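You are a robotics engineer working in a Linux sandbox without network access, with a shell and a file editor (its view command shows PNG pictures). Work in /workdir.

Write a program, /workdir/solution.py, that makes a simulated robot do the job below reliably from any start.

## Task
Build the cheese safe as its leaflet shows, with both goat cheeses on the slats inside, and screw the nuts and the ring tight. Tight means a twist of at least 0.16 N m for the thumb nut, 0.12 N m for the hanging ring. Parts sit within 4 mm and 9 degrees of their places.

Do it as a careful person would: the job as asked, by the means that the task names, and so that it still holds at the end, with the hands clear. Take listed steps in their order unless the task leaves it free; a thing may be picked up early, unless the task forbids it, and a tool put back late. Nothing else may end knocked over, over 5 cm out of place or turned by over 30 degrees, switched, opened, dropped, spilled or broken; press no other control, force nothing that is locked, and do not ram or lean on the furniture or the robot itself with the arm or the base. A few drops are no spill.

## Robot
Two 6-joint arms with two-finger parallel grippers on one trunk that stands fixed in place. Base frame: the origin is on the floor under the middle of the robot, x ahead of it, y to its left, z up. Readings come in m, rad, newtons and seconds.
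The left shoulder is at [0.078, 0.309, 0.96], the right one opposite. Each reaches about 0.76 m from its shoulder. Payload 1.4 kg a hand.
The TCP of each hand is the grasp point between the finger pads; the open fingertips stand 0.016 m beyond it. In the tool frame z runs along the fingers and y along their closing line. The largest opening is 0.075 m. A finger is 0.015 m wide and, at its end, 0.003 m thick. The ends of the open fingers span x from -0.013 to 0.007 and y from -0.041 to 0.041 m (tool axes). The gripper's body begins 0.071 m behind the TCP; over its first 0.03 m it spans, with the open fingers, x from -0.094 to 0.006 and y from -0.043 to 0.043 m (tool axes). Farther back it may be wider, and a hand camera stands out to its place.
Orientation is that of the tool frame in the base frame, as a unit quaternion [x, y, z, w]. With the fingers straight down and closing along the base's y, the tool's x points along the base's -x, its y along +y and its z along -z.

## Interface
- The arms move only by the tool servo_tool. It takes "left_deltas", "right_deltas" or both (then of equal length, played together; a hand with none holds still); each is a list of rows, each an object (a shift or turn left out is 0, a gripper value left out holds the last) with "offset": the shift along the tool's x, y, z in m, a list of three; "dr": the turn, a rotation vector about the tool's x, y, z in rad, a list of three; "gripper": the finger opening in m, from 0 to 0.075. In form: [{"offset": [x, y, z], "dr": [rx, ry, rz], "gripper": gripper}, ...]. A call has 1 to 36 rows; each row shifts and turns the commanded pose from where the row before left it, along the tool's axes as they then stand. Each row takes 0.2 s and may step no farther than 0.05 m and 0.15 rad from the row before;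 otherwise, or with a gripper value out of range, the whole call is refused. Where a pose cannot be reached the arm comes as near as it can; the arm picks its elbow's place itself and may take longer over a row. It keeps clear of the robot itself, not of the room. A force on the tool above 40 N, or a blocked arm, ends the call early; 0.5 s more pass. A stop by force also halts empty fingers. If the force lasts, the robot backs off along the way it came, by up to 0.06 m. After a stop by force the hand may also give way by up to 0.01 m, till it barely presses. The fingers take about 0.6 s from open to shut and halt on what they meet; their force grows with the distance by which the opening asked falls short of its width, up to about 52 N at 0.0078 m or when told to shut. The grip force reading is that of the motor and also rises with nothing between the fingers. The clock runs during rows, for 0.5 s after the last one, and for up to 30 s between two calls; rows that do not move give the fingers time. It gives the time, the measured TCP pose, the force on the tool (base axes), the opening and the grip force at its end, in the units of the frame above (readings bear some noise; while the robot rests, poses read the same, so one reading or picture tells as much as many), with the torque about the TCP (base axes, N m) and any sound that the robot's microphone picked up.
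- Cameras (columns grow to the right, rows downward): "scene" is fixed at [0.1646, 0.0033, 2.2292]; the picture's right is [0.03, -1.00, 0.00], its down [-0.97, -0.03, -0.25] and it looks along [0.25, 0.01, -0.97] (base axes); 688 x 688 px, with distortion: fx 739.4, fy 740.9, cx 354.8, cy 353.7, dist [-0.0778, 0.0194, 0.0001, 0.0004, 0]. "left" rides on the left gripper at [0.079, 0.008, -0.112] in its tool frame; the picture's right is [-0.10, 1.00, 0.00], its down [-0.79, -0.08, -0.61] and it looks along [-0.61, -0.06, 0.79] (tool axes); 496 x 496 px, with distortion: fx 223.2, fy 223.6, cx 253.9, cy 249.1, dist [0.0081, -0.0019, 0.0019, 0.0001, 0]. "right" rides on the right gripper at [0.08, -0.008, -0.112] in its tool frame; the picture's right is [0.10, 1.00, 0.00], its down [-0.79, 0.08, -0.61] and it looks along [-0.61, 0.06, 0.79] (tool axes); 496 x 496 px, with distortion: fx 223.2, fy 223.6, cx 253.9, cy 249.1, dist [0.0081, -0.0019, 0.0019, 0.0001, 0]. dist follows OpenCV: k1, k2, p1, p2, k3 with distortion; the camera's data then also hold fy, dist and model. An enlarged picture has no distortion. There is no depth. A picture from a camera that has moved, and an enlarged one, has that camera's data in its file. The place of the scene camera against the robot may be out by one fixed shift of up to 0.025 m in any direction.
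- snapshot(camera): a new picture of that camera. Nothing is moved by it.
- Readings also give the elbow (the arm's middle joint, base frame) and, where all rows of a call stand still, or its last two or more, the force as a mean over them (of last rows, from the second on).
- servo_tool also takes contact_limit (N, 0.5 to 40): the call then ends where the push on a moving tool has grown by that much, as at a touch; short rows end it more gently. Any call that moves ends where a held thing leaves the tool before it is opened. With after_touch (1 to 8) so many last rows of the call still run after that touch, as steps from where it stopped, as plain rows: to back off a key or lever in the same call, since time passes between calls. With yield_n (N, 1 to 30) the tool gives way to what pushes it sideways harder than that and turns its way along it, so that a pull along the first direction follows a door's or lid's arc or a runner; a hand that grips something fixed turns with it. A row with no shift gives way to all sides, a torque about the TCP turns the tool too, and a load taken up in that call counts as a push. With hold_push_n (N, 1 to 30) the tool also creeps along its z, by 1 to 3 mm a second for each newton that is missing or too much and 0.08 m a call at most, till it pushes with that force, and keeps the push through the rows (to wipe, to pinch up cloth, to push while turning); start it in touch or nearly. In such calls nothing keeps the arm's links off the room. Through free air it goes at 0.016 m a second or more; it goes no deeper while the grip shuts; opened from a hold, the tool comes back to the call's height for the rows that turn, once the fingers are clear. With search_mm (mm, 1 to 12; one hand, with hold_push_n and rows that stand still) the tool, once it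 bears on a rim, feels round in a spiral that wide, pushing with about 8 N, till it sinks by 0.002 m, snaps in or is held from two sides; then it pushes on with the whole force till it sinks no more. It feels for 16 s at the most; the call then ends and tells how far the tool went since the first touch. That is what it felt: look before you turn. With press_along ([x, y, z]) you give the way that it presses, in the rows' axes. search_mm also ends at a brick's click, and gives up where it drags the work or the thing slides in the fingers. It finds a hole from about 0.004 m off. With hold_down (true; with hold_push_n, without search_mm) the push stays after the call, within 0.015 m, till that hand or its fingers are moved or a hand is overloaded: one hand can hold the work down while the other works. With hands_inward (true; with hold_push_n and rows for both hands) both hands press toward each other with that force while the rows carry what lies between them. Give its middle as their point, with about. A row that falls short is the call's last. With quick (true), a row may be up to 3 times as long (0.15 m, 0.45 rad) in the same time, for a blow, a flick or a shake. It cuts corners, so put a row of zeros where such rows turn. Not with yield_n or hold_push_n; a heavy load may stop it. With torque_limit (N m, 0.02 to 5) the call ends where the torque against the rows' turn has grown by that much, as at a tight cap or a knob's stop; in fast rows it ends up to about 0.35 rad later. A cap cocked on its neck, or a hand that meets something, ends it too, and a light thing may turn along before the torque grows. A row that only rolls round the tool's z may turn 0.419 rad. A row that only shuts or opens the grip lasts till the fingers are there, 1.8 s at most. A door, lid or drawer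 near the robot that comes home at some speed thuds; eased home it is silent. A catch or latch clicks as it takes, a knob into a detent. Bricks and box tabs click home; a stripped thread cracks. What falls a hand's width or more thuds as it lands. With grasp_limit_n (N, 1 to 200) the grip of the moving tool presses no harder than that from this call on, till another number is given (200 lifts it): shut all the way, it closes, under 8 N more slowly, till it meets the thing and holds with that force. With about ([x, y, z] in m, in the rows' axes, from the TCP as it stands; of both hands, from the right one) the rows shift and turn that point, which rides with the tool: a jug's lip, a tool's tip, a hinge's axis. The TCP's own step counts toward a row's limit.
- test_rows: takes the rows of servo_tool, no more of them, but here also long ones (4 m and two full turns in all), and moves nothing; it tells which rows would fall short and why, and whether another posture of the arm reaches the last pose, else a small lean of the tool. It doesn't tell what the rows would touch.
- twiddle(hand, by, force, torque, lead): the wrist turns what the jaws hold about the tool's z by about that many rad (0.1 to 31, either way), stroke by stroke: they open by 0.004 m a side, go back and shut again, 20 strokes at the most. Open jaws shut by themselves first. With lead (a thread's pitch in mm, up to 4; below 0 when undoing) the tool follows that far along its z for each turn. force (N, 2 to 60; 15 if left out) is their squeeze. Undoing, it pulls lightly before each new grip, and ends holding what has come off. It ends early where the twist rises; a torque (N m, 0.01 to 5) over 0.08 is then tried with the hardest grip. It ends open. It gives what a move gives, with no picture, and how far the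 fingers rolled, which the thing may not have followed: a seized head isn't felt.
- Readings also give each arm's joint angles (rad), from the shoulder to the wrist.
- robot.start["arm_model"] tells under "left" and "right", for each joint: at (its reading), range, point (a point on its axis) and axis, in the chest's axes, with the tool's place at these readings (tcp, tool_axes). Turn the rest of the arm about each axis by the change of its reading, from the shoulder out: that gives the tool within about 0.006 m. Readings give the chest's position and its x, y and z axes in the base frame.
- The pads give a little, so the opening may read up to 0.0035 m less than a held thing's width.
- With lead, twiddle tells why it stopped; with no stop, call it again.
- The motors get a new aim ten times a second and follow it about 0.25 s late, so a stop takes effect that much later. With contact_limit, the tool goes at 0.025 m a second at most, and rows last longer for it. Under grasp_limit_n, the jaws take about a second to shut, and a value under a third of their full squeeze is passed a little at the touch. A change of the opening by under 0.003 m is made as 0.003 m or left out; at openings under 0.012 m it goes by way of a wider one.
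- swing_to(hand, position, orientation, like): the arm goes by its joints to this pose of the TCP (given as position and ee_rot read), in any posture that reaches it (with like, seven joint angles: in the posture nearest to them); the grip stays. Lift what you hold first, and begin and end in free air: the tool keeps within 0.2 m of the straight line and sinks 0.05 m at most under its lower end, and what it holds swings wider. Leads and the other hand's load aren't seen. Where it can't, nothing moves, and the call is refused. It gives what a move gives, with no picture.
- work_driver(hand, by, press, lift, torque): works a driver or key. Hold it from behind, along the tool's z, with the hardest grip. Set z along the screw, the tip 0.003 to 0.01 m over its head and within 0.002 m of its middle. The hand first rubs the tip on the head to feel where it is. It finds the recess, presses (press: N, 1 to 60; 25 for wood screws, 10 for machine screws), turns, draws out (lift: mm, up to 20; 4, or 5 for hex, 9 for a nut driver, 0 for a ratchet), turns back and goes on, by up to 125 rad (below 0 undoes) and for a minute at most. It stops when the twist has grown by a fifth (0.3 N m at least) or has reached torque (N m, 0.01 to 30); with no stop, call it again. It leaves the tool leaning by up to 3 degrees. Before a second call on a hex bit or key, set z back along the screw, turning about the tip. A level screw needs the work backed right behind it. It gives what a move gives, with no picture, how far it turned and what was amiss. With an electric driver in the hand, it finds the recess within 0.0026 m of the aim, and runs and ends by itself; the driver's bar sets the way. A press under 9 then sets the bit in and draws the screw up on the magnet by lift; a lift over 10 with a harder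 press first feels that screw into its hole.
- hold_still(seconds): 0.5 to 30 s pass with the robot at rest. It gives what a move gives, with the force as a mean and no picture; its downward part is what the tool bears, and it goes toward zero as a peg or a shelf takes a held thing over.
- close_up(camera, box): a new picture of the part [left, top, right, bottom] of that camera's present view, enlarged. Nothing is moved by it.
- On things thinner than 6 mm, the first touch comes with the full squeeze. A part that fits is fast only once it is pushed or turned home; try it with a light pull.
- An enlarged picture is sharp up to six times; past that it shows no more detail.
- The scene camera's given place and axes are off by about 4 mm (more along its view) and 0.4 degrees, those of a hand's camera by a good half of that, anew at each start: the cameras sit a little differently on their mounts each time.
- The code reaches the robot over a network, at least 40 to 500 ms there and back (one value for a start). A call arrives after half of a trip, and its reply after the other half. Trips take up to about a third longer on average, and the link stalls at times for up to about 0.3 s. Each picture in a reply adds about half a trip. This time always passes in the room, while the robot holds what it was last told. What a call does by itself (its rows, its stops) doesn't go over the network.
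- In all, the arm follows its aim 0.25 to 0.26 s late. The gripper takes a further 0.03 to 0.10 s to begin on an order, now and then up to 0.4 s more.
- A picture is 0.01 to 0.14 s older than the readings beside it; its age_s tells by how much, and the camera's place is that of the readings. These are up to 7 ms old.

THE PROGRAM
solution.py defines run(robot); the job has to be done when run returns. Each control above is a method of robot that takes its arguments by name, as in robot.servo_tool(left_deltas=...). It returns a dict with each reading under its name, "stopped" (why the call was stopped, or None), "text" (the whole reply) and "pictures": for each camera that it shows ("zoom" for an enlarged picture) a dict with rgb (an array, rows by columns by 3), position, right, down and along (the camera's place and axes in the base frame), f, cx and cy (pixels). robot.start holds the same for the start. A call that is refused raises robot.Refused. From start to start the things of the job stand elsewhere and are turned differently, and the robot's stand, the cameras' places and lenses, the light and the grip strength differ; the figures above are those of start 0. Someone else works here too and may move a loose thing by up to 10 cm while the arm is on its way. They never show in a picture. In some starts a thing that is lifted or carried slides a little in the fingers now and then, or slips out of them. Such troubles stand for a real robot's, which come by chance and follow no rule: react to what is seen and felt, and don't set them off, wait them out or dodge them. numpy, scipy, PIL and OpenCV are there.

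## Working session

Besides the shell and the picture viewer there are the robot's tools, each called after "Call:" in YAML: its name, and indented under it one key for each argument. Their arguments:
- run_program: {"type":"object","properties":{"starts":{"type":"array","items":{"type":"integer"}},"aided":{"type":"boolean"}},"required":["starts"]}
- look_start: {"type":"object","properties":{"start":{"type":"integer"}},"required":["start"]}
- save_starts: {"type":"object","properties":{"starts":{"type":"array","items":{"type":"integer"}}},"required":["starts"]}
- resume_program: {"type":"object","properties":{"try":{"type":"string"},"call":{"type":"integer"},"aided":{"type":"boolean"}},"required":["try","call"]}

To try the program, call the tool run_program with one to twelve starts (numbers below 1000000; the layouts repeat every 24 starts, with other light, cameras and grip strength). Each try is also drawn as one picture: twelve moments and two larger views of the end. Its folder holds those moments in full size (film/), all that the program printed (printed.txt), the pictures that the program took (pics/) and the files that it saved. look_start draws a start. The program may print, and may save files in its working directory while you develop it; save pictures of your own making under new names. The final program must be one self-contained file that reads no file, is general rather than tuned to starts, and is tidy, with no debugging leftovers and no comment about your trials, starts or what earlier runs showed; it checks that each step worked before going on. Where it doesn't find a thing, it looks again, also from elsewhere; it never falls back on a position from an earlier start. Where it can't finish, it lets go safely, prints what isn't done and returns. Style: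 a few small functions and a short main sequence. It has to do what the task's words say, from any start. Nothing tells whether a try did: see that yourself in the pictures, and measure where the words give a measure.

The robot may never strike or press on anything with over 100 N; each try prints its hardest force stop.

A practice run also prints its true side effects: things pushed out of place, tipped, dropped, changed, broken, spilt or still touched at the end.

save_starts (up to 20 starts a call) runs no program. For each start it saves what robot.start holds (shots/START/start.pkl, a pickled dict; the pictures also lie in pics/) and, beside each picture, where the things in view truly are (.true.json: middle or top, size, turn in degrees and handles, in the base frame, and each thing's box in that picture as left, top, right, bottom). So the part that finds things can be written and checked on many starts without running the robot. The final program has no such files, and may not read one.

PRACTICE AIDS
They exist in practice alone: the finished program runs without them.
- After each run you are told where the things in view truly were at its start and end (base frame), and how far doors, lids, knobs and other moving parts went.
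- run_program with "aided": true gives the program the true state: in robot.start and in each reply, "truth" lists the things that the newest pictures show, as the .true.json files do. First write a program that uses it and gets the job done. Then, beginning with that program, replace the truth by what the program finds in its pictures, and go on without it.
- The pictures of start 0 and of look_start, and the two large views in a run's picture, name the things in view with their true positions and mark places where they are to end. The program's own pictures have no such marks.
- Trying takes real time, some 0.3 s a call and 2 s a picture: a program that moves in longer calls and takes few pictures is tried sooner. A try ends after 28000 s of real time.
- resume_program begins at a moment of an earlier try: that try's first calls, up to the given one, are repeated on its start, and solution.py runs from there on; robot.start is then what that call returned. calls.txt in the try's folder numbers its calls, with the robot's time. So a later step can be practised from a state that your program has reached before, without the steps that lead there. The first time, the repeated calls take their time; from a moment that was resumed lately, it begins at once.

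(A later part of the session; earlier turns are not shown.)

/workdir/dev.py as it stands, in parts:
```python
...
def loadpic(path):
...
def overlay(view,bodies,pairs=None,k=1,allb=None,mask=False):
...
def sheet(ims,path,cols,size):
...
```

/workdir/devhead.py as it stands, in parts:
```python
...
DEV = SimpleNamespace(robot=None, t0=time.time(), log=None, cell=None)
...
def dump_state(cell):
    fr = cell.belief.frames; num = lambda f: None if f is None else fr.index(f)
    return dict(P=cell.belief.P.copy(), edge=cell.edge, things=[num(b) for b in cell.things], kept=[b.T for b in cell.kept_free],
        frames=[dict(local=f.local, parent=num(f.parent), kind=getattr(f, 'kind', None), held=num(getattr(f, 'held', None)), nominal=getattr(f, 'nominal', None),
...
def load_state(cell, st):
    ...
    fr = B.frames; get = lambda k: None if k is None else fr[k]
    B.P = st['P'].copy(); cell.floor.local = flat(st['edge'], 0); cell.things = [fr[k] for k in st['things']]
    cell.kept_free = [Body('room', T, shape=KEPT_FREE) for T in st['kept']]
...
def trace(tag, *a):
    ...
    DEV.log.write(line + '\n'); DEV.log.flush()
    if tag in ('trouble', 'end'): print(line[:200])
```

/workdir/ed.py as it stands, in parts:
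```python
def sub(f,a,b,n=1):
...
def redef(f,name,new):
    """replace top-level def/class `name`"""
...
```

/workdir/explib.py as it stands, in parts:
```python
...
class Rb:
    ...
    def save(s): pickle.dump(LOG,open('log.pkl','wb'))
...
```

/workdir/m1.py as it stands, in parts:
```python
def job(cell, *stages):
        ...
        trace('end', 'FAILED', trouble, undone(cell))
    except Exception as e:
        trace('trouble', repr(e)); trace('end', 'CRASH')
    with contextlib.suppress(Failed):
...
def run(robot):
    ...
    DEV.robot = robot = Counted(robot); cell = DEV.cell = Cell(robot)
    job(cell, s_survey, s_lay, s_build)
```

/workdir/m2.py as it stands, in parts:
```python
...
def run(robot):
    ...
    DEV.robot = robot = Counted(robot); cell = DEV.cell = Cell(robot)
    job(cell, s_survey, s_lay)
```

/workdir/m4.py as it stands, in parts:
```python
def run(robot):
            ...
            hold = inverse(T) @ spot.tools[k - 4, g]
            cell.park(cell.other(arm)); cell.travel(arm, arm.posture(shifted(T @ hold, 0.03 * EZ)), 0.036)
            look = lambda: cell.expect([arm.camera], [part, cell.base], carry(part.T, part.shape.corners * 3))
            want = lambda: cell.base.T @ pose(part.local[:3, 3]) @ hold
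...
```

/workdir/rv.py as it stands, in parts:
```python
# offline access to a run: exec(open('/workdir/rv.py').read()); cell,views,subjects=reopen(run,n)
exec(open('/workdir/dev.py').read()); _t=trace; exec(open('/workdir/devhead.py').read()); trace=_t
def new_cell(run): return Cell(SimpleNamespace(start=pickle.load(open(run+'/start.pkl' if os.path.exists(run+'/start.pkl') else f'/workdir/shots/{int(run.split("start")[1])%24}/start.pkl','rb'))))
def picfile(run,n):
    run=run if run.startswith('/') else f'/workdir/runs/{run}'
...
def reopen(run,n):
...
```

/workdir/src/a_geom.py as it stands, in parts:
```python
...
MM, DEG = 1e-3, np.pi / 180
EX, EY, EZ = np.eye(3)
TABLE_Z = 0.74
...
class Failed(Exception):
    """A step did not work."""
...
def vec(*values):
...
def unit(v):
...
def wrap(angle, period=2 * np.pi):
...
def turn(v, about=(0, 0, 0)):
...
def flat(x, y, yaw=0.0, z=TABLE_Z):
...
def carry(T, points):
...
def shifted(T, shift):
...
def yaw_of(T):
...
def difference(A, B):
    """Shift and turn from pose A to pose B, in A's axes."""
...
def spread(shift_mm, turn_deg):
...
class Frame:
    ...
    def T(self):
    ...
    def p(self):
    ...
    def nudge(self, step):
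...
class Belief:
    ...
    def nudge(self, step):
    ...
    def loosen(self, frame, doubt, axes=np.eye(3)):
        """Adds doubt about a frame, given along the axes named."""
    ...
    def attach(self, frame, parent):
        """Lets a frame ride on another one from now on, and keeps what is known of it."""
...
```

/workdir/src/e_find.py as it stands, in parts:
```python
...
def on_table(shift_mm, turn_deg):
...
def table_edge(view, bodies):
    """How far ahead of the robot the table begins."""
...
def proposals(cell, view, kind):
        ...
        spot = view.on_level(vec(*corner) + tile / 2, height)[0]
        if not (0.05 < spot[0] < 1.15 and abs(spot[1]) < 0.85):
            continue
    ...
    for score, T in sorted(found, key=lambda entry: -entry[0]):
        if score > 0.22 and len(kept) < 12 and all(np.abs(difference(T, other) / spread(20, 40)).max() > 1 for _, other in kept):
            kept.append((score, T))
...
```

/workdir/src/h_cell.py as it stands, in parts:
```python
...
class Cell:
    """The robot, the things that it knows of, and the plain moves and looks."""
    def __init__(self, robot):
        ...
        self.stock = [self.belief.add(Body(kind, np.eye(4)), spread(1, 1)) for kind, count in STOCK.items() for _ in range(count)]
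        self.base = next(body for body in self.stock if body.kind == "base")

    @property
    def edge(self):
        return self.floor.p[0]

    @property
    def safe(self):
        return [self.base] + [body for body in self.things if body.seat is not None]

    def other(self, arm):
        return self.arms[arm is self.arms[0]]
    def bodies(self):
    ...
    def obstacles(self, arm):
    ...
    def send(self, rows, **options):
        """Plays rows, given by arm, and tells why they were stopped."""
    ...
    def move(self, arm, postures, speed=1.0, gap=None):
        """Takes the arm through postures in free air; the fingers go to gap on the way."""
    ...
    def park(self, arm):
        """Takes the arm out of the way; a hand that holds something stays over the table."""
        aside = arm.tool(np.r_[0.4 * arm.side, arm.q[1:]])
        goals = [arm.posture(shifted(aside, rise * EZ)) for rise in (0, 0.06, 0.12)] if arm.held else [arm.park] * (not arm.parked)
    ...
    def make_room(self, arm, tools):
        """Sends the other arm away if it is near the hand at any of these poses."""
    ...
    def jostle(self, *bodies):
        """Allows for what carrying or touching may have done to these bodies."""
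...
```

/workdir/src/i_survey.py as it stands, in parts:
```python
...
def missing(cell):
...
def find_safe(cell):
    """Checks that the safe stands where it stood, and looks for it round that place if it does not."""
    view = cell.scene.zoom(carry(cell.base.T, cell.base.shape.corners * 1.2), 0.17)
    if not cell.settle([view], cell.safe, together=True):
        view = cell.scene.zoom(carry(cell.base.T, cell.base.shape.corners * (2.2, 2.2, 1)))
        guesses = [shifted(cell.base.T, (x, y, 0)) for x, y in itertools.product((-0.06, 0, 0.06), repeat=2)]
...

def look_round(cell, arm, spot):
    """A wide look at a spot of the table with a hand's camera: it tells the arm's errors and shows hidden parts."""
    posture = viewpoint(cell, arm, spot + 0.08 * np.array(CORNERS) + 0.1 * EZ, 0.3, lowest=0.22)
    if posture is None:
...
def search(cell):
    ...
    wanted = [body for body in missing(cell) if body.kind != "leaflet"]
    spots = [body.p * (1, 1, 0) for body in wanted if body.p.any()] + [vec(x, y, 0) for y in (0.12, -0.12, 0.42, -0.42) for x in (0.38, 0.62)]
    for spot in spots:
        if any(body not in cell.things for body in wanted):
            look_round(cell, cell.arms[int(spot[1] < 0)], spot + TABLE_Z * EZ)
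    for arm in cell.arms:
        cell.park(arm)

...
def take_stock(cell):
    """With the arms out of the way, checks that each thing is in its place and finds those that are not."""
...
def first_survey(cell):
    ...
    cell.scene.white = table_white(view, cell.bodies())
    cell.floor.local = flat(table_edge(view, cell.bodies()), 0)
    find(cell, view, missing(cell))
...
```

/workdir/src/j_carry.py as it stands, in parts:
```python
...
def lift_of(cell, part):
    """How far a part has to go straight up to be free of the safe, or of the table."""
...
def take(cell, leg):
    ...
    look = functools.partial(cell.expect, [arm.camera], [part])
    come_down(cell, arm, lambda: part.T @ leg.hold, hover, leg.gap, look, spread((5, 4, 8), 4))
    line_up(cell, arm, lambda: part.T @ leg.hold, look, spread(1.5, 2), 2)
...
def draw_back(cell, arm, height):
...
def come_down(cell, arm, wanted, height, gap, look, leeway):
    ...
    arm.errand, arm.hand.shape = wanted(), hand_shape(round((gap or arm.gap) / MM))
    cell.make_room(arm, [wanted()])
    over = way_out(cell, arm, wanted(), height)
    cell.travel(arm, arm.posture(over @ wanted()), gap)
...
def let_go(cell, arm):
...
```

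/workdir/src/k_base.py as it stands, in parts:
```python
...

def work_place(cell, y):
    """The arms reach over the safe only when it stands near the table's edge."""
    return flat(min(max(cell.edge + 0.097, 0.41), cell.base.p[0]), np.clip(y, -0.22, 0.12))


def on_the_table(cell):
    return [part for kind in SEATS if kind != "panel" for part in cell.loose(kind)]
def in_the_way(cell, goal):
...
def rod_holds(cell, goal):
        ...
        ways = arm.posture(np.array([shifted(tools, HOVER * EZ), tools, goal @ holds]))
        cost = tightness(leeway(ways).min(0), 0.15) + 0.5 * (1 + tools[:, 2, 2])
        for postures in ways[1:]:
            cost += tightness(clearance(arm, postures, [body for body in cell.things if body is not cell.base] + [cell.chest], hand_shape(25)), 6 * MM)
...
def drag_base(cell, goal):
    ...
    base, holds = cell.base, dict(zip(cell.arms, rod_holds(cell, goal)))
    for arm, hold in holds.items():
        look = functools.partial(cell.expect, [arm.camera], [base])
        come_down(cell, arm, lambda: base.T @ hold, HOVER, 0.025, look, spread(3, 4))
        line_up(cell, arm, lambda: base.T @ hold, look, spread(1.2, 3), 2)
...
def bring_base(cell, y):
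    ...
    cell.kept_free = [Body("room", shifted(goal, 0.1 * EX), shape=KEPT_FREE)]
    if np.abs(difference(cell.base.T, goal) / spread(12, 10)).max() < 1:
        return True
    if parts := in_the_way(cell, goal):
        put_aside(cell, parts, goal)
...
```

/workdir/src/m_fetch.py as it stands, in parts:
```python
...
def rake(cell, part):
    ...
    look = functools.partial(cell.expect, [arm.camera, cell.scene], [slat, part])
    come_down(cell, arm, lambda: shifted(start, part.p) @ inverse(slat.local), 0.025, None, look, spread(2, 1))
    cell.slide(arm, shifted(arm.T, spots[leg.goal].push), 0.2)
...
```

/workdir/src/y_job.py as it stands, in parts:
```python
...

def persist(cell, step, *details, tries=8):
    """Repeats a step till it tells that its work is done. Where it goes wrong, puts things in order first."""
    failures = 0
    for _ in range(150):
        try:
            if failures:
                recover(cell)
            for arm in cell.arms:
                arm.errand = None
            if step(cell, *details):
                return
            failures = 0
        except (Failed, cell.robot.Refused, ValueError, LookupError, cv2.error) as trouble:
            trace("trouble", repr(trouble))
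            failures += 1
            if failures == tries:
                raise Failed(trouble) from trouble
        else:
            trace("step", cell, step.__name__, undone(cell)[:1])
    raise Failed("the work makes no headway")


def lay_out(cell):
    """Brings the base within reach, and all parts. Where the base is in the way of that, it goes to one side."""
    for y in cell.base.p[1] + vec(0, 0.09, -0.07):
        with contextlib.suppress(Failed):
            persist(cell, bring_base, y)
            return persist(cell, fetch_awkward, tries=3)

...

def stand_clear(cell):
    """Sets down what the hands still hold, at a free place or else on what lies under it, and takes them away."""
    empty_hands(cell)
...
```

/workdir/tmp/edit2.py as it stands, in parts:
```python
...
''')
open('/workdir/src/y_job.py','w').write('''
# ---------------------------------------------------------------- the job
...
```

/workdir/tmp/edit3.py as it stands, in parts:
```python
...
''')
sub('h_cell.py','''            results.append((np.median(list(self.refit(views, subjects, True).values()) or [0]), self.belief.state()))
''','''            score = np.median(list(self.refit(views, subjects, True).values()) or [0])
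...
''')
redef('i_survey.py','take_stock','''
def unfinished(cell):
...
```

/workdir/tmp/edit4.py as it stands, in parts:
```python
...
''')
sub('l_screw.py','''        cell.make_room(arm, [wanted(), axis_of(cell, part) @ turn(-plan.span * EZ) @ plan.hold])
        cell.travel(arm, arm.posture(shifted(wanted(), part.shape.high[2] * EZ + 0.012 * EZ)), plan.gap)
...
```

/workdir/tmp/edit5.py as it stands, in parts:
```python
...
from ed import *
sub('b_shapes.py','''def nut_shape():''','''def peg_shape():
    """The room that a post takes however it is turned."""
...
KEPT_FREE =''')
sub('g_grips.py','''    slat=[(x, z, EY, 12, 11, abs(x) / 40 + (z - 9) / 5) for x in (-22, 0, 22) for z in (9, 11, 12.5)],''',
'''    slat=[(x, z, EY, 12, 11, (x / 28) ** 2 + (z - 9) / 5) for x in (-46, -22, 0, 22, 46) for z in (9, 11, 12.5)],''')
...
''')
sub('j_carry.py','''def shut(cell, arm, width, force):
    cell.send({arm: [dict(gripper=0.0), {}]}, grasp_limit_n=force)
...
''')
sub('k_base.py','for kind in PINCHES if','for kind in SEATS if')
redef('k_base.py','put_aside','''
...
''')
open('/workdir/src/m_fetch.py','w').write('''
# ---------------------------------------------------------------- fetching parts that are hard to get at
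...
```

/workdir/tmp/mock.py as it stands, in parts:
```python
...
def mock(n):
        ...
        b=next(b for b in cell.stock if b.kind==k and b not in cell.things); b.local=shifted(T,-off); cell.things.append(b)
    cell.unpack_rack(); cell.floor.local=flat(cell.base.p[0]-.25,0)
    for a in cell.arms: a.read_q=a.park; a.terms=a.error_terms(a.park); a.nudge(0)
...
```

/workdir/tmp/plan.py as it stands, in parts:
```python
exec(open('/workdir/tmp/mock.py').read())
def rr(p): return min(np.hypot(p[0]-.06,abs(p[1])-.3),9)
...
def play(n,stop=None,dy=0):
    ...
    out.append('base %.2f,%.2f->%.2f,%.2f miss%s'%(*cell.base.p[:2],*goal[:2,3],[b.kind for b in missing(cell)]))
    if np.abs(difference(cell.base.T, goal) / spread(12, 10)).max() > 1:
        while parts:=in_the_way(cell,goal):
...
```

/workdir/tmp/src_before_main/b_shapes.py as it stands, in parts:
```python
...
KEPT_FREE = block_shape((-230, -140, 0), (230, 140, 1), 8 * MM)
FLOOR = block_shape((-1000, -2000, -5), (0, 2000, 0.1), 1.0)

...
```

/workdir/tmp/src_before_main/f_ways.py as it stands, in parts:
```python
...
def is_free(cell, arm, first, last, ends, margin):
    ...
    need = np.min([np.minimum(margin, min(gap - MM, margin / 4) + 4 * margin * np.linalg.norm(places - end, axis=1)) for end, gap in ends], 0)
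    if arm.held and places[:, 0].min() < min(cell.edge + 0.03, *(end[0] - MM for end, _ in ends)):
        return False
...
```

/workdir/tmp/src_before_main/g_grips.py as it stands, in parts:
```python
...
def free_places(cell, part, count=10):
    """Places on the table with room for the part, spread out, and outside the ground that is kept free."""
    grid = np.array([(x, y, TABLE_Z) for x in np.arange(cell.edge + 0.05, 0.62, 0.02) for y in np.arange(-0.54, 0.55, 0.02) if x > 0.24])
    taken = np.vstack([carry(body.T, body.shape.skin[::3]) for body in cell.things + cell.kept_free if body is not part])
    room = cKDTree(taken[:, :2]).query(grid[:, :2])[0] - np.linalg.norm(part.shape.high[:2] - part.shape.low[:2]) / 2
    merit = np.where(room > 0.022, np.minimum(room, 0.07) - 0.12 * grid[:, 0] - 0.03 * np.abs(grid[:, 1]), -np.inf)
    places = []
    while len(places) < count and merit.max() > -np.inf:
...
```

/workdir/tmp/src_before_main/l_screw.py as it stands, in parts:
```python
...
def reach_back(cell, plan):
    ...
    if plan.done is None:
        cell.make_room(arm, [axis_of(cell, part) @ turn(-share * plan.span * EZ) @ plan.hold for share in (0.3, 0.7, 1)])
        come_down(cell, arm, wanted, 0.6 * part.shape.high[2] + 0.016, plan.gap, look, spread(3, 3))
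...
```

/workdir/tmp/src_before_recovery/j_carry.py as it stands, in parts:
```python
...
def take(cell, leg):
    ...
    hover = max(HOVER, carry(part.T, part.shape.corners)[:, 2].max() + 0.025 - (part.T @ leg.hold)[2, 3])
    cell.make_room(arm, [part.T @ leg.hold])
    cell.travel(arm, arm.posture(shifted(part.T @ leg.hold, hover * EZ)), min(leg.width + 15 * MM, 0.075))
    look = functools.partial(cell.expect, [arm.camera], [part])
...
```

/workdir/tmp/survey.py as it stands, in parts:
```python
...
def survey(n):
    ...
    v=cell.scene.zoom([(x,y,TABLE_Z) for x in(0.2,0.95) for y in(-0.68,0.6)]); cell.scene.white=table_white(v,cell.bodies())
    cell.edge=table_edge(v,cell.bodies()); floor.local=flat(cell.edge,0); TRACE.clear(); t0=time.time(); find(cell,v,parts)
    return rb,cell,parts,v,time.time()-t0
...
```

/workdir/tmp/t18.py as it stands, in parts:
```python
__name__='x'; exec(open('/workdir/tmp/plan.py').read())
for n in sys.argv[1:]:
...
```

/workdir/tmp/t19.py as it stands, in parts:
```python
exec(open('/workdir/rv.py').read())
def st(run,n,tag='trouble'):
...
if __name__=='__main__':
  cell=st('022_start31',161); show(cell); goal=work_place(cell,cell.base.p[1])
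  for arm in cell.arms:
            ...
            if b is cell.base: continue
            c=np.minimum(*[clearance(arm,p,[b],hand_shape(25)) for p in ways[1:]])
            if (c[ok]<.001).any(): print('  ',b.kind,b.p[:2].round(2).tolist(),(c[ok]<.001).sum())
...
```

```bash
cd /workdir; export OMP_NUM_THREADS=1 OPENBLAS_NUM_THREADS=1; cat > tmp/t16.py <<'E'
__name__='x'; exec(open('/workdir/tmp/t19.py').read())
for s,n in ((31,37),(47,77),(40,36),(33,36)):
    f=glob.glob(f'runs/022_start{s}/dbg/step*.pkl'); n=min(int(x.split('step')[1][:-4]) for x in f)
    cell=st(f'022_start{s}',n,'step'); print(s,yaw_of(cell.base.T)/DEG)
    if s==47:
        first=[int(l.split()[0]) for l in open('runs/022_start47/calls.txt') if 'close_up' in l][0]
        v=View(loadpic(picfile('022_start47',first)),cell.scene)
        for a in cell.arms: a.read_q=a.park; a.terms=a.error_terms(a.park); a.nudge(0)
        im=overlay(v,cell.things,None,1,cell.bodies(),True); print(v.project(vec(.172,-.053,.75)))
b=cv2.imread('runs/022_start40/dbg/0338.jpg')[...,::-1]
Image.fromarray(np.hstack([im,cv2.resize(b,(688,688))])).save('tmp/a.png')
E
python3 tmp/t16.py; grep -E "nut" runs/022_start47/log.txt | head -14 | cut -c1-60 | tr '\n' '|'
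```

```text
31 -179.65404705909543
47 179.4965762036036
[235.1 446.8]
40 0.45090311760827384
33 1.2395766627319282
18 t11 r62 confirm nut 1.57|18 t11 r62 find nut 0.67|19 t11 r63 confirm nut 1.67|19 t11 r63 find nut 0.6|20 t11 r65 confirm nut 1.46|20 t11 r65 find nut 0.56|21 t11 r74 confirm nut 0.26|21 t11 r74 find nut 0.23|27 t53 r91 confirm nut 0|27 t53 r91 find nut 0.36|30 t58 r98 confirm nut 0|30 t58 r98 find nut 0.39|31 t58 r98 confirm nut 0|31 t58 r98 find nut 0.36|
```

View /workdir/tmp/a.png

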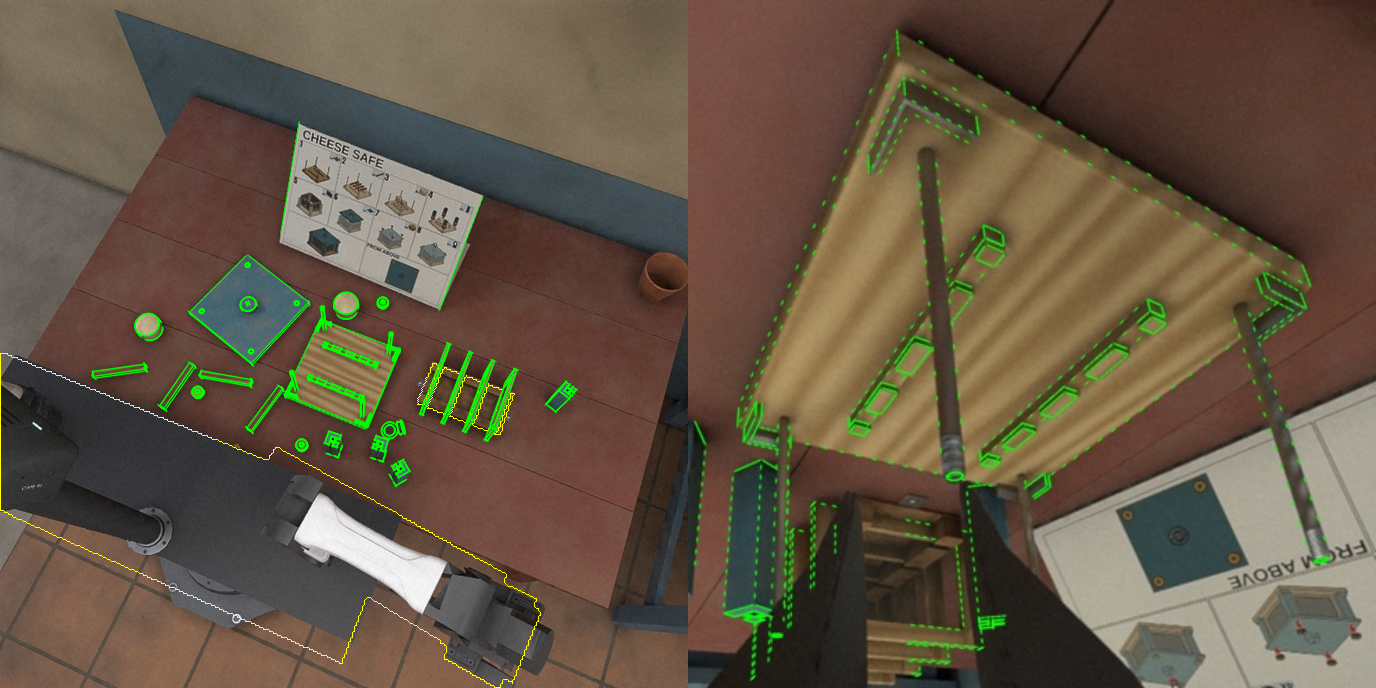

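```bash
cd /workdir; export OMP_NUM_THREADS=1 OPENBLAS_NUM_THREADS=1; cat > tmp/t16.py <<'E'
__name__='x'; exec(open('/workdir/tmp/t19.py').read())
run='022_start47'; ns=sorted(int(f.split('pre')[1][:-4]) for f in glob.glob(f'runs/{run}/dbg/pre*.pkl')); ims=[]
for n in [n for n in ns if n<77]:
    cell,views,subs=reopen(run,n); v=views[0]
    if v.camera.white is None: continue
    P=vec(.169,-.053,.75); px=v.project(P); hid=cast(cell.bodies(),v.T[:3,3],unit(P-v.T[:3,3])[None])
    print(n,v.camera.name,v.T[:3,3].round(2).tolist(),px,[cell.bodies()[k].kind if k>=0 else 'table' for k in hid[2]])
    if v.inside(px):
        im=overlay(v,[],None,1,cell.bodies(),True); cv2.circle(im,tuple(int(a) for a in px),18,(255,0,255),1); cv2.putText(im,str(n),(5,22),0,.7,(255,255,0),2); ims.append(im)
sheet(ims[:6],'tmp/a.png',3,440)
E
python3 tmp/t16.py
```

```text
24 left [0.42, 0.19, 1.12] [164.1 283. ] ['robot']
26 left [0.27, 0.34, 1.14] [-203.2  293.8] ['room']
29 left [0.29, 0.02, 1.09] [ 269.7 -301.9] ['room']
35 right [0.37, -0.24, 1.09] [52.6  4.1] ['room']
37 right [0.26, -0.3, 1.14] [21.7 -3.9] ['room']
41 right [0.32, -0.06, 1.14] [-18.2 -45.9] ['room']
47 left [0.29, 0.28, 1.09] [376.9  13. ] ['room']
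52 left [0.46, 0.16, 1.07] [ -11609.8 -101512.1] ['robot']
54 right [0.28, -0.21, 1.09] [367.  -90.7] ['room']
58 right [0.49, -0.15, 1.15] [-1169.1  -829.2] ['room']
63 left [0.31, 0.47, 1.14] [1205.3 -626.3] ['room']
67 right [0.32, -0.25, 1.08] [-27987.7 -83465.9] ['room']
72 right [0.54, -0.3, 1.06] [-103981.7  -48025.8] ['room']
```

View /workdir/tmp/a.png

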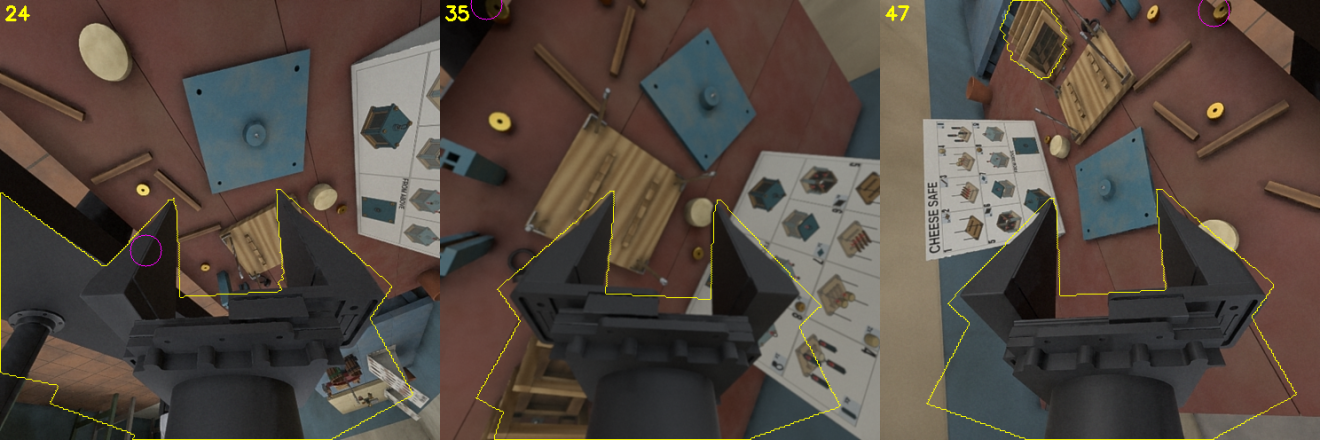

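```bash
cd /workdir; export OMP_NUM_THREADS=1 OPENBLAS_NUM_THREADS=1; python3 - <<'E'
exec(open('ed.py').read())
redef('e_find.py','table_edge','''
def table_bounds(view, bodies):
    """How far ahead of the robot the table begins, and where it ends to the right and to the left."""
    def table_share(xs, ys):
        pixels = view.project(np.stack(np.meshgrid(xs, ys, TABLE_Z), -1)[:, :, 0])
        hidden = cast([body for body in bodies if body.kind == "robot"], view.T[:3, 3], view.rays(pixels))[2].reshape(pixels.shape[:2]) >= 0
        return view.colours(view.sample(pixels))[..., TABLE] * (view.inside(pixels) & ~hidden)

    def beginning(places, shares):
        share = np.percentile(shares, 65, axis=0)
        return places[np.cumsum(share - 0.8 * np.percentile(share, 85)).argmin()]

    xs, ys = np.arange(0.1, 0.6, MM), np.arange(-0.75, 0.75, 3 * MM)
    edge = beginning(xs, table_share(xs, ys[np.abs(ys) < 0.5][::3]))
    shares = table_share(edge + np.arange(0.03, 0.5, 0.01), ys).T
    return edge, beginning(ys, shares), beginning(ys[::-1], shares[:, ::-1])
''')
sub('e_find.py','''        if not (0.05 < spot[0] < 1.15 and abs(spot[1]) < 0.85):''','''        if spot[0] > 1.15 or cell.inset(spot) < -0.2:''')
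sub('e_find.py','''        if score > 0.22 and len(kept) < 12 and all(np.abs(difference(T, other) / spread(20, 40)).max() > 1 for _, other in kept):''',
'''        new = all(np.abs(difference(T, other) / spread(20, 40)).max() > 1 for _, other in kept)
        if score > 0.22 and len(kept) < 12 and new and cell.inset(T[:3, 3]) > -0.06:''')
sub('b_shapes.py','FLOOR = block_shape((-1000, -2000, -5), (0, 2000, 0.1), 1.0)','FLOOR = block_shape((-1000, -2000, -5), (-18, 2000, 0.1), 1.0)')
sub('h_cell.py','''        self.base = next(body for body in self.stock if body.kind == "base")

    @property
    def edge(self):
        return self.floor.p[0]
''','''        self.base = next(body for body in self.stock if body.kind == "base")
        self.edge, self.ends, self.upset = 0.0, (-1.0, 1.0), False

    def measure_table(self, view):
        self.edge, *self.ends = table_bounds(view, self.bodies())
        self.floor.local = flat(self.edge, 0)

    def inset(self, points):
        """How far these points lie inside the table's outline."""
        return np.min([points[..., 0] - self.edge, points[..., 1] - self.ends[0], self.ends[1] - points[..., 1]], 0)
''')
sub('i_survey.py','cell.floor.local = flat(table_edge(view, cell.bodies()), 0)','cell.measure_table(view)',2)
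sub('f_ways.py','''    if arm.held and places[:, 0].min() < min(cell.edge + 0.03, *(end[0] - MM for end, _ in ends)):''','''    if arm.held and cell.inset(places).min() < min(0.03, *(cell.inset(end) - MM for end, _ in ends)):''')
sub('h_cell.py','np.r_[0.4 * arm.side, arm.q[1:]]','np.r_[0.2 * arm.side, arm.q[1:]]')
sub('g_grips.py','''    grid = np.array([(x, y, TABLE_Z) for x in np.arange(cell.edge + 0.05, 0.62, 0.02) for y in np.arange(-0.54, 0.55, 0.02) if x > 0.24])
''','''    grid = np.array([(x, y, TABLE_Z) for x in np.arange(0.25, 0.62, 0.02) for y in np.arange(-0.54, 0.55, 0.02)])
    grid = grid[cell.inset(grid) > 0.04 + part.shape.high[:2].max()]
''')
sub('g_grips.py','''    merit = np.where(room > 0.022, np.minimum(room, 0.07) - 0.12 * grid[:, 0] - 0.03 * np.abs(grid[:, 1]), -np.inf)
''','''    merit = np.where(room > 0.022, np.minimum(room, 0.07) + 0.4 * np.minimum(cell.inset(grid), 0.1) - 0.12 * grid[:, 0] - 0.03 * np.abs(grid[:, 1]), -np.inf)
''')
# search
sub('i_survey.py','''def look_round(cell, arm, spot):''','''def look_round(cell, arm, spot, rise=0.1):''')
sub('i_survey.py','spot + 0.08 * np.array(CORNERS) + 0.1 * EZ','spot + 0.08 * np.array(CORNERS) + rise * EZ')
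sub('i_survey.py','''    spots = [body.p * (1, 1, 0) for body in wanted if body.p.any()] + [vec(x, y, 0) for y in (0.12, -0.12, 0.42, -0.42) for x in (0.38, 0.62)]
    for spot in spots:
        if any(body not in cell.things for body in wanted):
            look_round(cell, cell.arms[int(spot[1] < 0)], spot + TABLE_Z * EZ)
''','''    spots = [body.p * (1, 1, 0) for body in wanted if body.p.any()]
    spots += [vec(cell.edge + x, y, 0) for y in (-0.1, 0.1, -0.3, 0.3, -0.52, 0.5) for x in (0.06, 0.26, 0.44)]
    for spot in spots:
        if any(body not in cell.things for body in wanted):
            look_round(cell, cell.arms[int(spot[1] < 0)], spot + TABLE_Z * EZ, 0.03)
''')
sub('i_survey.py','''    view = cell.scene.zoom(carry(cell.base.T, cell.base.shape.corners * 1.2), 0.17)
''','''    view = cell.scene.zoom(carry(cell.base.T, cell.base.shape.corners * 1.2), 0.17)
    cell.belief.loosen(cell.base, on_table(3, 1.5) * (1, 1, 0, 0, 0, 1))
''')
# making room is up to the callers
sub('j_carry.py','''    cell.make_room(arm, [wanted()])
    over = way_out''','''    over = way_out''')
sub('j_carry.py','''    come_down(cell, arm, lambda: part.T @ leg.hold, hover''','''    cell.make_room(arm, [part.T @ leg.hold])
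    come_down(cell, arm, lambda: part.T @ leg.hold, hover''')
sub('l_screw.py','for share in (0.3, 0.7, 1)])','for share in (0, 0.3, 0.7, 1)])')
sub('m_fetch.py','''    come_down(cell, arm, lambda: shifted(start''','''    cell.park(cell.other(arm))
    come_down(cell, arm, lambda: shifted(start''')
sub('k_base.py','''    for arm, hold in holds.items():
        look = functools.partial(cell.expect, [arm.camera], [base])
        come_down(cell, arm, lambda: base.T @ hold, HOVER, 0.025, look, spread(3, 4))''','''    cell.make_room(cell.arms[0], [base.T @ holds[cell.arms[0]]])
    for arm, hold in holds.items():
        look = functools.partial(cell.expect, [arm.camera], [base])
        cell.jostle(base)
        come_down(cell, arm, lambda: base.T @ hold, HOVER, 0.032, look, spread(3, 4))''')
sub('k_base.py','hand_shape(25)','hand_shape(32)')
redef('k_base.py','work_place','''
def work_place(cell, y):
    """The arms reach over the safe only when it stands near the table's edge."""
    yaw = yaw_of(cell.base.T)
    return flat(max(cell.edge + 0.097, min(cell.base.p[0], 0.41)), np.clip(y, -0.22, 0.12), yaw - wrap(yaw, np.pi))
''')
sub('k_base.py','''    if np.abs(difference(cell.base.T, goal) / spread(12, 10)).max() < 1:
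        return True
''','''    if cell.base.p[0] < max(goal[0, 3] + 0.008, 0.44) and np.abs(difference(cell.base.T, goal) / spread(35, 10)).max() < 1:
        return True
''')
# persist / recover
redef('y_job.py','recover','''
def free_hands(cell):
    """Takes the hands away from what they touch, and finds out what they still hold."""
    for arm in cell.arms:
        arm.mishaps, arm.errand = arm.mishaps + [arm.errand] * (arm.errand is not None), None
        if arm.has_lost:
            part, arm.held = arm.held, None
            cell.belief.attach(part, None)
            cell.things.remove(part)
        if arm.held:
            draw_back(cell, arm, lift_of(cell, arm.held))
            find_in_hand(cell, arm)
        elif clearance(arm, arm.q[None], cell.things + missing(cell))[0] < 0.015:
            cell.send({arm: [dict(gripper=min(arm.gap + 12 * MM, 0.075))]})
            draw_back(cell, arm, 0.05)
''')
redef('y_job.py','persist','''
def persist(cell, step, *details, tries=8):
    """Repeats a step till it tells that its work is done. After a step that went wrong, first finds out anew where everything is."""
    failures = 0
    for _ in range(150):
        try:
            if cell.upset:
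                free_hands(cell)
                take_stock(cell)
            for arm in cell.arms:
                arm.errand = None
            done = step(cell, *details)
            failures, cell.upset = 0, False
        except cell.troubles as trouble:
            trace("trouble", repr(trouble))
            done, failures, cell.upset = False, failures + 1, True
            if failures == tries:
                raise Failed(trouble) from trouble
        if not cell.upset: trace("step", cell, step.__name__, undone(cell)[:1])
        if done:
            return
    raise Failed("the work makes no headway")
''')
sub('h_cell.py','''        self.edge, self.ends, self.upset = 0.0, (-1.0, 1.0), False
''','''        self.edge, self.ends, self.upset = 0.0, (-1.0, 1.0), False
        self.troubles = (Failed, robot.Refused, ValueError, LookupError, cv2.error)
''')
redef('y_job.py','stand_clear','''
def lower_and_leave(cell):
    """Leaves what a hand still holds on whatever lies under it, and takes the arms away."""
    for arm in cell.arms:
        if arm.held:
            way = arm.line(shifted(arm.T, -0.4 * EZ), spacing=2 * MM)
            free = (clearance(arm, way, cell.obstacles(arm)) > 0) & (leeway(way) > 0)
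            cell.move(arm, way[:np.cumprod(free).sum() + 1], 0.3)
            let_go(cell, arm)
        cell.park(arm)


def stand_clear(cell):
    for step in [free_hands] * cell.upset + [empty_hands, lower_and_leave]:
        with contextlib.suppress(*cell.troubles):
            step(cell)
''')
sub('z_main.py','''    with contextlib.suppress(Failed):
        persist(cell, stand_clear, tries=3)
''','''    stand_clear(cell)
''')
sub('/workdir/m1.py','''    with contextlib.suppress(Failed):
        persist(cell, stand_clear, tries=3)
''','''    stand_clear(cell)
''')
sub('/workdir/m1.py','''    except Exception as e:
        trace('trouble', repr(e)); trace('end', 'CRASH')''','''    except Exception as e:
        DEV.log.write(traceback.format_exc()); trace('end', 'CRASH', repr(e))''')
sub('/workdir/devhead.py',"""    if tag in ('trouble', 'end'): print(line[:200])""","""    DEV.troubles = getattr(DEV, 'troubles', []) + [a[0]] * (tag == 'trouble')
    if tag == 'end' or tag == 'trouble' and len(DEV.troubles) <= 7: print(line[:130])
    if tag == 'trouble' and (len(DEV.troubles) > 22 or DEV.troubles[-5:] == [a[0]] * 5): raise RuntimeError('dev abort')""")
sub('/workdir/devhead.py',"edge=cell.edge, ","edge=cell.edge, ends=cell.ends, ")
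sub('/workdir/devhead.py',"cell.floor.local = flat(st['edge'], 0); ","cell.floor.local = flat(st['edge'], 0); cell.edge = st['edge']; cell.ends = st.get('ends', (-.7, .5)); ")
sub('/workdir/tmp/mock.py',"start.pkl','rb'))))","start.pkl','rb')),Refused=Failed))")
sub('/workdir/tmp/mock.py',"cell.floor.local=flat(cell.base.p[0]-.25,0)","cell.floor.local=flat(cell.base.p[0]-.25,0); cell.edge=cell.base.p[0]-.25; cell.ends=(cell.base.p[1]-.7,cell.base.p[1]+.7)")
sub('/workdir/rv.py',"'rb'))))\ndef picfile","'rb')),Refused=Failed))\ndef picfile")
sub('/workdir/tmp/survey.py',"cell.edge=table_edge(v,cell.bodies());","cell.edge,*cell.ends=table_bounds(v,cell.bodies()); cell.inset=lambda p:Cell.inset(cell,p);")
sub('/workdir/tmp/plan.py',"if np.abs(difference(cell.base.T, goal) / spread(12, 10)).max() > 1:","if not (cell.base.p[0] < max(goal[0, 3] + 0.008, 0.44) and np.abs(difference(cell.base.T, goal) / spread(35, 10)).max() < 1):")
E
cat > tmp/t16.py <<'E'
__name__='x'; exec(open('/workdir/tmp/t19.py').read())
for run in sorted(glob.glob('runs/02[12]_start*')):
    run=run[5:]; n=min(int(x.split('step')[1][:-4]) for x in glob.glob(f'runs/{run}/dbg/step*.pkl')); cell=st(run,n,'step')
    for a in cell.arms: a.read_q=a.park; a.terms=a.error_terms(a.park); a.nudge(0)
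    first=[int(l.split()[0]) for l in open(f'runs/{run}/calls.txt') if 'close_up' in l][0]
    v=View(loadpic(picfile(run,first)),cell.scene); e,r,l=table_bounds(v,cell.bodies()); b=cell.base.p
    print(run,'base y %.2f: edge %.3f right %.3f left %.3f'%(b[1],e-b[0],r-b[1],l-b[1]))
exec(open('/workdir/tmp/survey.py').read().split("if __name__")[0]); find=lambda *a:0
for n in range(24):
    rb,cell,parts,v,dt=survey(n); L=pickle.load(open(f'/workdir/tmp/lay{n}.pkl','rb')); b=[T for k,T in L[:-2] if k=='base'][0][:3,3]
    print(n,'y%.2f %.2f %.2f %.2f'%(b[1],cell.edge-b[0],cell.ends[0]-b[1],cell.ends[1]-b[1]),end=' | ')
E
python3 tmp/t16.py
```

```text
021_start26 base y 0.01: edge -0.255 right -0.682 left 0.683
021_start27 base y -0.11: edge -0.254 right -0.634 left 0.683
021_start29 base y -0.10: edge -0.253 right -0.645 left 0.681
021_start30 base y -0.10: edge -0.254 right -0.646 left 0.686
022_start24 base y -0.05: edge -0.254 right -0.683 left 0.682
022_start31 base y -0.15: edge -0.251 right 0.896 left -0.097
022_start33 base y -0.09: edge -0.257 right -0.663 left 0.681
022_start36 base y 0.05: edge -0.256 right -0.661 left 0.683
022_start40 base y -0.04: edge -0.254 right -0.685 left 0.683
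022_start41 base y -0.05: edge -0.255 right -0.680 left 0.682
022_start45 base y -0.05: edge -0.253 right -0.684 left 0.681
022_start47 base y -0.20: edge -0.235 right 0.951 left 0.681
0 y-0.03 -0.25 -0.67 0.68 | 1 y-0.18 -0.23 0.93 0.69 | 2 y0.01 -0.24 -0.60 0.68 | 3 y-0.09 -0.24 -0.66 0.71 | 4 y-0.04 -0.25 -0.69 0.68 | 5 y-0.09 -0.25 -0.66 0.69 | 6 y-0.11 -0.24 -0.64 0.70 | 7 y-0.16 -0.25 -0.59 0.69 | 8 y-0.06 -0.25 -0.69 0.69 | 9 y-0.09 -0.25 -0.66 0.68 | 10 y-0.10 -0.25 -0.65 0.68 | 11 y0.00 -0.25 -0.68 0.67 | 12 y0.05 -0.24 -0.69 0.69 | 13 y-0.04 -0.25 -0.70 0.68 | 14 y-0.09 -0.24 -0.66 0.70 | 15 y-0.14 -0.25 -0.60 0.68 | 16 y-0.06 -0.25 -0.69 0.69 | 17 y-0.04 -0.25 -0.68 0.69 | 18 y-0.16 -0.25 -0.59 0.68 | 19 y0.01 -0.25 -0.69 0.68 | 20 y-0.16 -0.25 -0.59 0.69 | 21 y-0.06 -0.25 -0.69 0.69 | 22 y-0.15 -0.25 -0.60 0.68 | 23 y-0.21 -0.24 -0.54 0.70 | 
```

```bash
cd /workdir; export OMP_NUM_THREADS=1 OPENBLAS_NUM_THREADS=1; python3 - <<'E'
exec(open('ed.py').read())
sub('e_find.py','''    def beginning(places, shares):
        share = np.percentile(shares, 65, axis=0)
        return places[np.cumsum(share - 0.8 * np.percentile(share, 85)).argmin()]

    xs, ys = np.arange(0.1, 0.6, MM), np.arange(-0.75, 0.75, 3 * MM)
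    edge = beginning(xs, table_share(xs, ys[np.abs(ys) < 0.5][::3]))
    shares = table_share(edge + np.arange(0.03, 0.5, 0.01), ys).T
    return edge, beginning(ys, shares), beginning(ys[::-1], shares[:, ::-1])
''','''    def beginning(places, shares, level):
        share = np.percentile(shares, 65, axis=0)
        return places[np.cumsum(share - level * np.percentile(share, 85)).argmin()]

    xs, ys = np.arange(0.1, 0.6, MM), np.arange(0.75, 0.3, -3 * MM)
    edge = beginning(xs, table_share(xs, np.arange(-0.5, 0.5, 0.01)), 0.8)
    return edge, *(beginning(side * ys, table_share(edge + np.arange(0.03, 0.5, 0.01), side * ys).T, 0.7) for side in SIGNS)
''')
E
python3 tmp/t16.py; cat > tmp/t20.py <<'E'
__name__='x'; exec(open('/workdir/tmp/plan.py').read())
for n in range(24):
    cell=mock(n); goal=work_place(cell,cell.base.p[1])
    for p in in_the_way(cell,goal): cell.things.remove(p)
    try: H=rod_holds(cell,goal)
    except Failed: print(n,'NOHOLD',end=' | '); continue
    o=[]
    for B in (cell.base.T,goal):
        for a,h in zip(cell.arms,H): a.read_q=a.posture(B@h); a.terms=a.error_terms(a.read_q); a.nudge(0); a.hand.shape=hand_shape(32)
        o.append(clearance(cell.arms[1],cell.arms[1].q[None],cell.arms[0].bodies)[0]*1e3)
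    print(n,'%.0f %.0f'%tuple(o),end=' | ')
E
echo; python3 tmp/t20.py
```

```text
021_start26 base y 0.01: edge -0.254 right -0.682 left 0.683
021_start27 base y -0.11: edge -0.254 right -0.640 left 0.683
021_start29 base y -0.10: edge -0.253 right -0.645 left 0.684
021_start30 base y -0.10: edge -0.255 right -0.646 left 0.689
022_start24 base y -0.05: edge -0.254 right -0.683 left 0.682
022_start31 base y -0.15: edge -0.251 right -0.601 left 0.680
022_start33 base y -0.09: edge -0.257 right -0.663 left 0.684
022_start36 base y 0.05: edge -0.256 right -0.664 left 0.683
022_start40 base y -0.04: edge -0.254 right -0.685 left 0.683
022_start41 base y -0.05: edge -0.255 right -0.683 left 0.682
022_start45 base y -0.05: edge -0.253 right -0.684 left 0.681
022_start47 base y -0.20: edge -0.235 right -0.546 left 0.681
0 y-0.03 -0.25 -0.67 0.68 | 1 y-0.18 -0.23 -0.29 0.69 | 2 y0.01 -0.24 -0.60 0.68 | 3 y-0.09 -0.24 -0.66 0.71 | 4 y-0.04 -0.25 -0.69 0.68 | 5 y-0.09 -0.25 -0.66 0.69 | 6 y-0.11 -0.24 -0.64 0.70 | 7 y-0.16 -0.25 -0.59 0.69 | 8 y-0.06 -0.25 -0.69 0.69 | 9 y-0.09 -0.25 -0.66 0.68 | 10 y-0.10 -0.25 -0.65 0.68 | 11 y0.00 -0.25 -0.68 0.67 | 12 y0.05 -0.24 -0.69 0.69 | 13 y-0.04 -0.25 -0.70 0.68 | 14 y-0.09 -0.24 -0.66 0.70 | 15 y-0.14 -0.25 -0.60 0.68 | 16 y-0.06 -0.25 -0.69 0.69 | 17 y-0.04 -0.25 -0.68 0.69 | 18 y-0.16 -0.25 -0.59 0.68 | 19 y0.01 -0.25 -0.69 0.68 | 20 y-0.16 -0.25 -0.59 0.69 | 21 y-0.06 -0.25 -0.69 0.69 | 22 y-0.15 -0.25 -0.60 0.68 | 23 y-0.21 -0.24 -0.54 0.70 | 
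0 7 7 | 1 20 20 | 2 9 9 | 3 17 17 | 4 -0 -0 | 5 30 30 | 6 30 30 | 7 30 30 | 8 0 0 | 9 30 30 | 10 17 17 | 11 -10 -10 | 12 -3 -3 | 13 -1 -1 | 14 17 17 | 15 30 30 | 16 -0 -0 | 17 -1 -1 | 18 30 30 | 19 9 9 | 20 30 30 | 21 7 7 | 22 30 30 | 23 20 20 | 
```

```bash
cd /workdir; export OMP_NUM_THREADS=1 OPENBLAS_NUM_THREADS=1; python3 - <<'E'
exec(open('ed.py').read())
sub('e_find.py','''        if spot[0] > 1.15 or cell.inset(spot) < -0.2:''','''        if not (0.05 < spot[0] < 1.15 and abs(spot[1]) < 0.85):''')
sub('e_find.py',' and new and cell.inset(T[:3, 3]) > -0.06:',' and new and cell.edge - 0.06 < T[0, 3] < 1.05:')
sub('k_base.py','''        cost = tightness(leeway(ways).min(0), 0.15) + 0.5 * (1 + tools[:, 2, 2])
''','''        off_middle = (arm.side * (tools[:, 1, :3] @ hand_shape(32).corners.T + tools[:, 1, 3:] - cell.base.p[1])).min(1)
        cost = tightness(leeway(ways).min(0), 0.15) + 0.5 * (1 + tools[:, 2, 2]) + 2 * np.exp(-off_middle / 0.012)
''')
sub('/workdir/tmp/t20.py',"print(n,'%.0f %.0f'%tuple(o),end=' | ')","print(n,'%.0f %.0f'%tuple(o),[round(np.arccos(-h[2,2])/DEG) for h in H],[round(yaw_of(cell.base.T@h@turn(np.pi*EY))/DEG) for h in H],end=' | ')")
s=open('m1.py').read(); open('m2.py','w').write(s.replace('s_survey, s_lay, s_build)','s_survey, s_lay)'))
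E
python3 tmp/t20.py; ./build.sh m2.py
```

```text
0 30 30 [48, 42] [-73, 73] | 1 30 30 [42, 42] [-73, 73] | 2 30 30 [42, 42] [-73, 73] | 3 30 30 [42, 42] [-73, 73] | 4 30 30 [42, 36] [-73, 73] | 5 30 30 [48, 42] [-73, 73] | 6 30 30 [48, 42] [-73, 65] | 7 30 30 [48, 42] [-73, 73] | 8 30 30 [42, 42] [-73, 73] | 9 30 30 [42, 42] [-73, 73] | 10 30 30 [42, 42] [-73, 73] | 11 30 30 [42, 36] [-73, 73] | 12 30 30 [42, 42] [-73, 73] | 13 30 30 [42, 42] [-73, 73] | 14 30 30 [42, 42] [-73, 73] | 15 30 30 [48, 36] [-73, 73] | 16 30 30 [42, 42] [-73, 73] | 17 30 30 [42, 36] [-73, 73] | 18 30 30 [48, 36] [-73, 73] | 19 30 30 [42, 42] [-73, 73] | 20 30 30 [48, 42] [-73, 73] | 21 30 30 [42, 42] [-73, 73] | 22 30 30 [48, 42] [-73, 73] | 23 30 30 [42, 36] [-73, 73] | built
```

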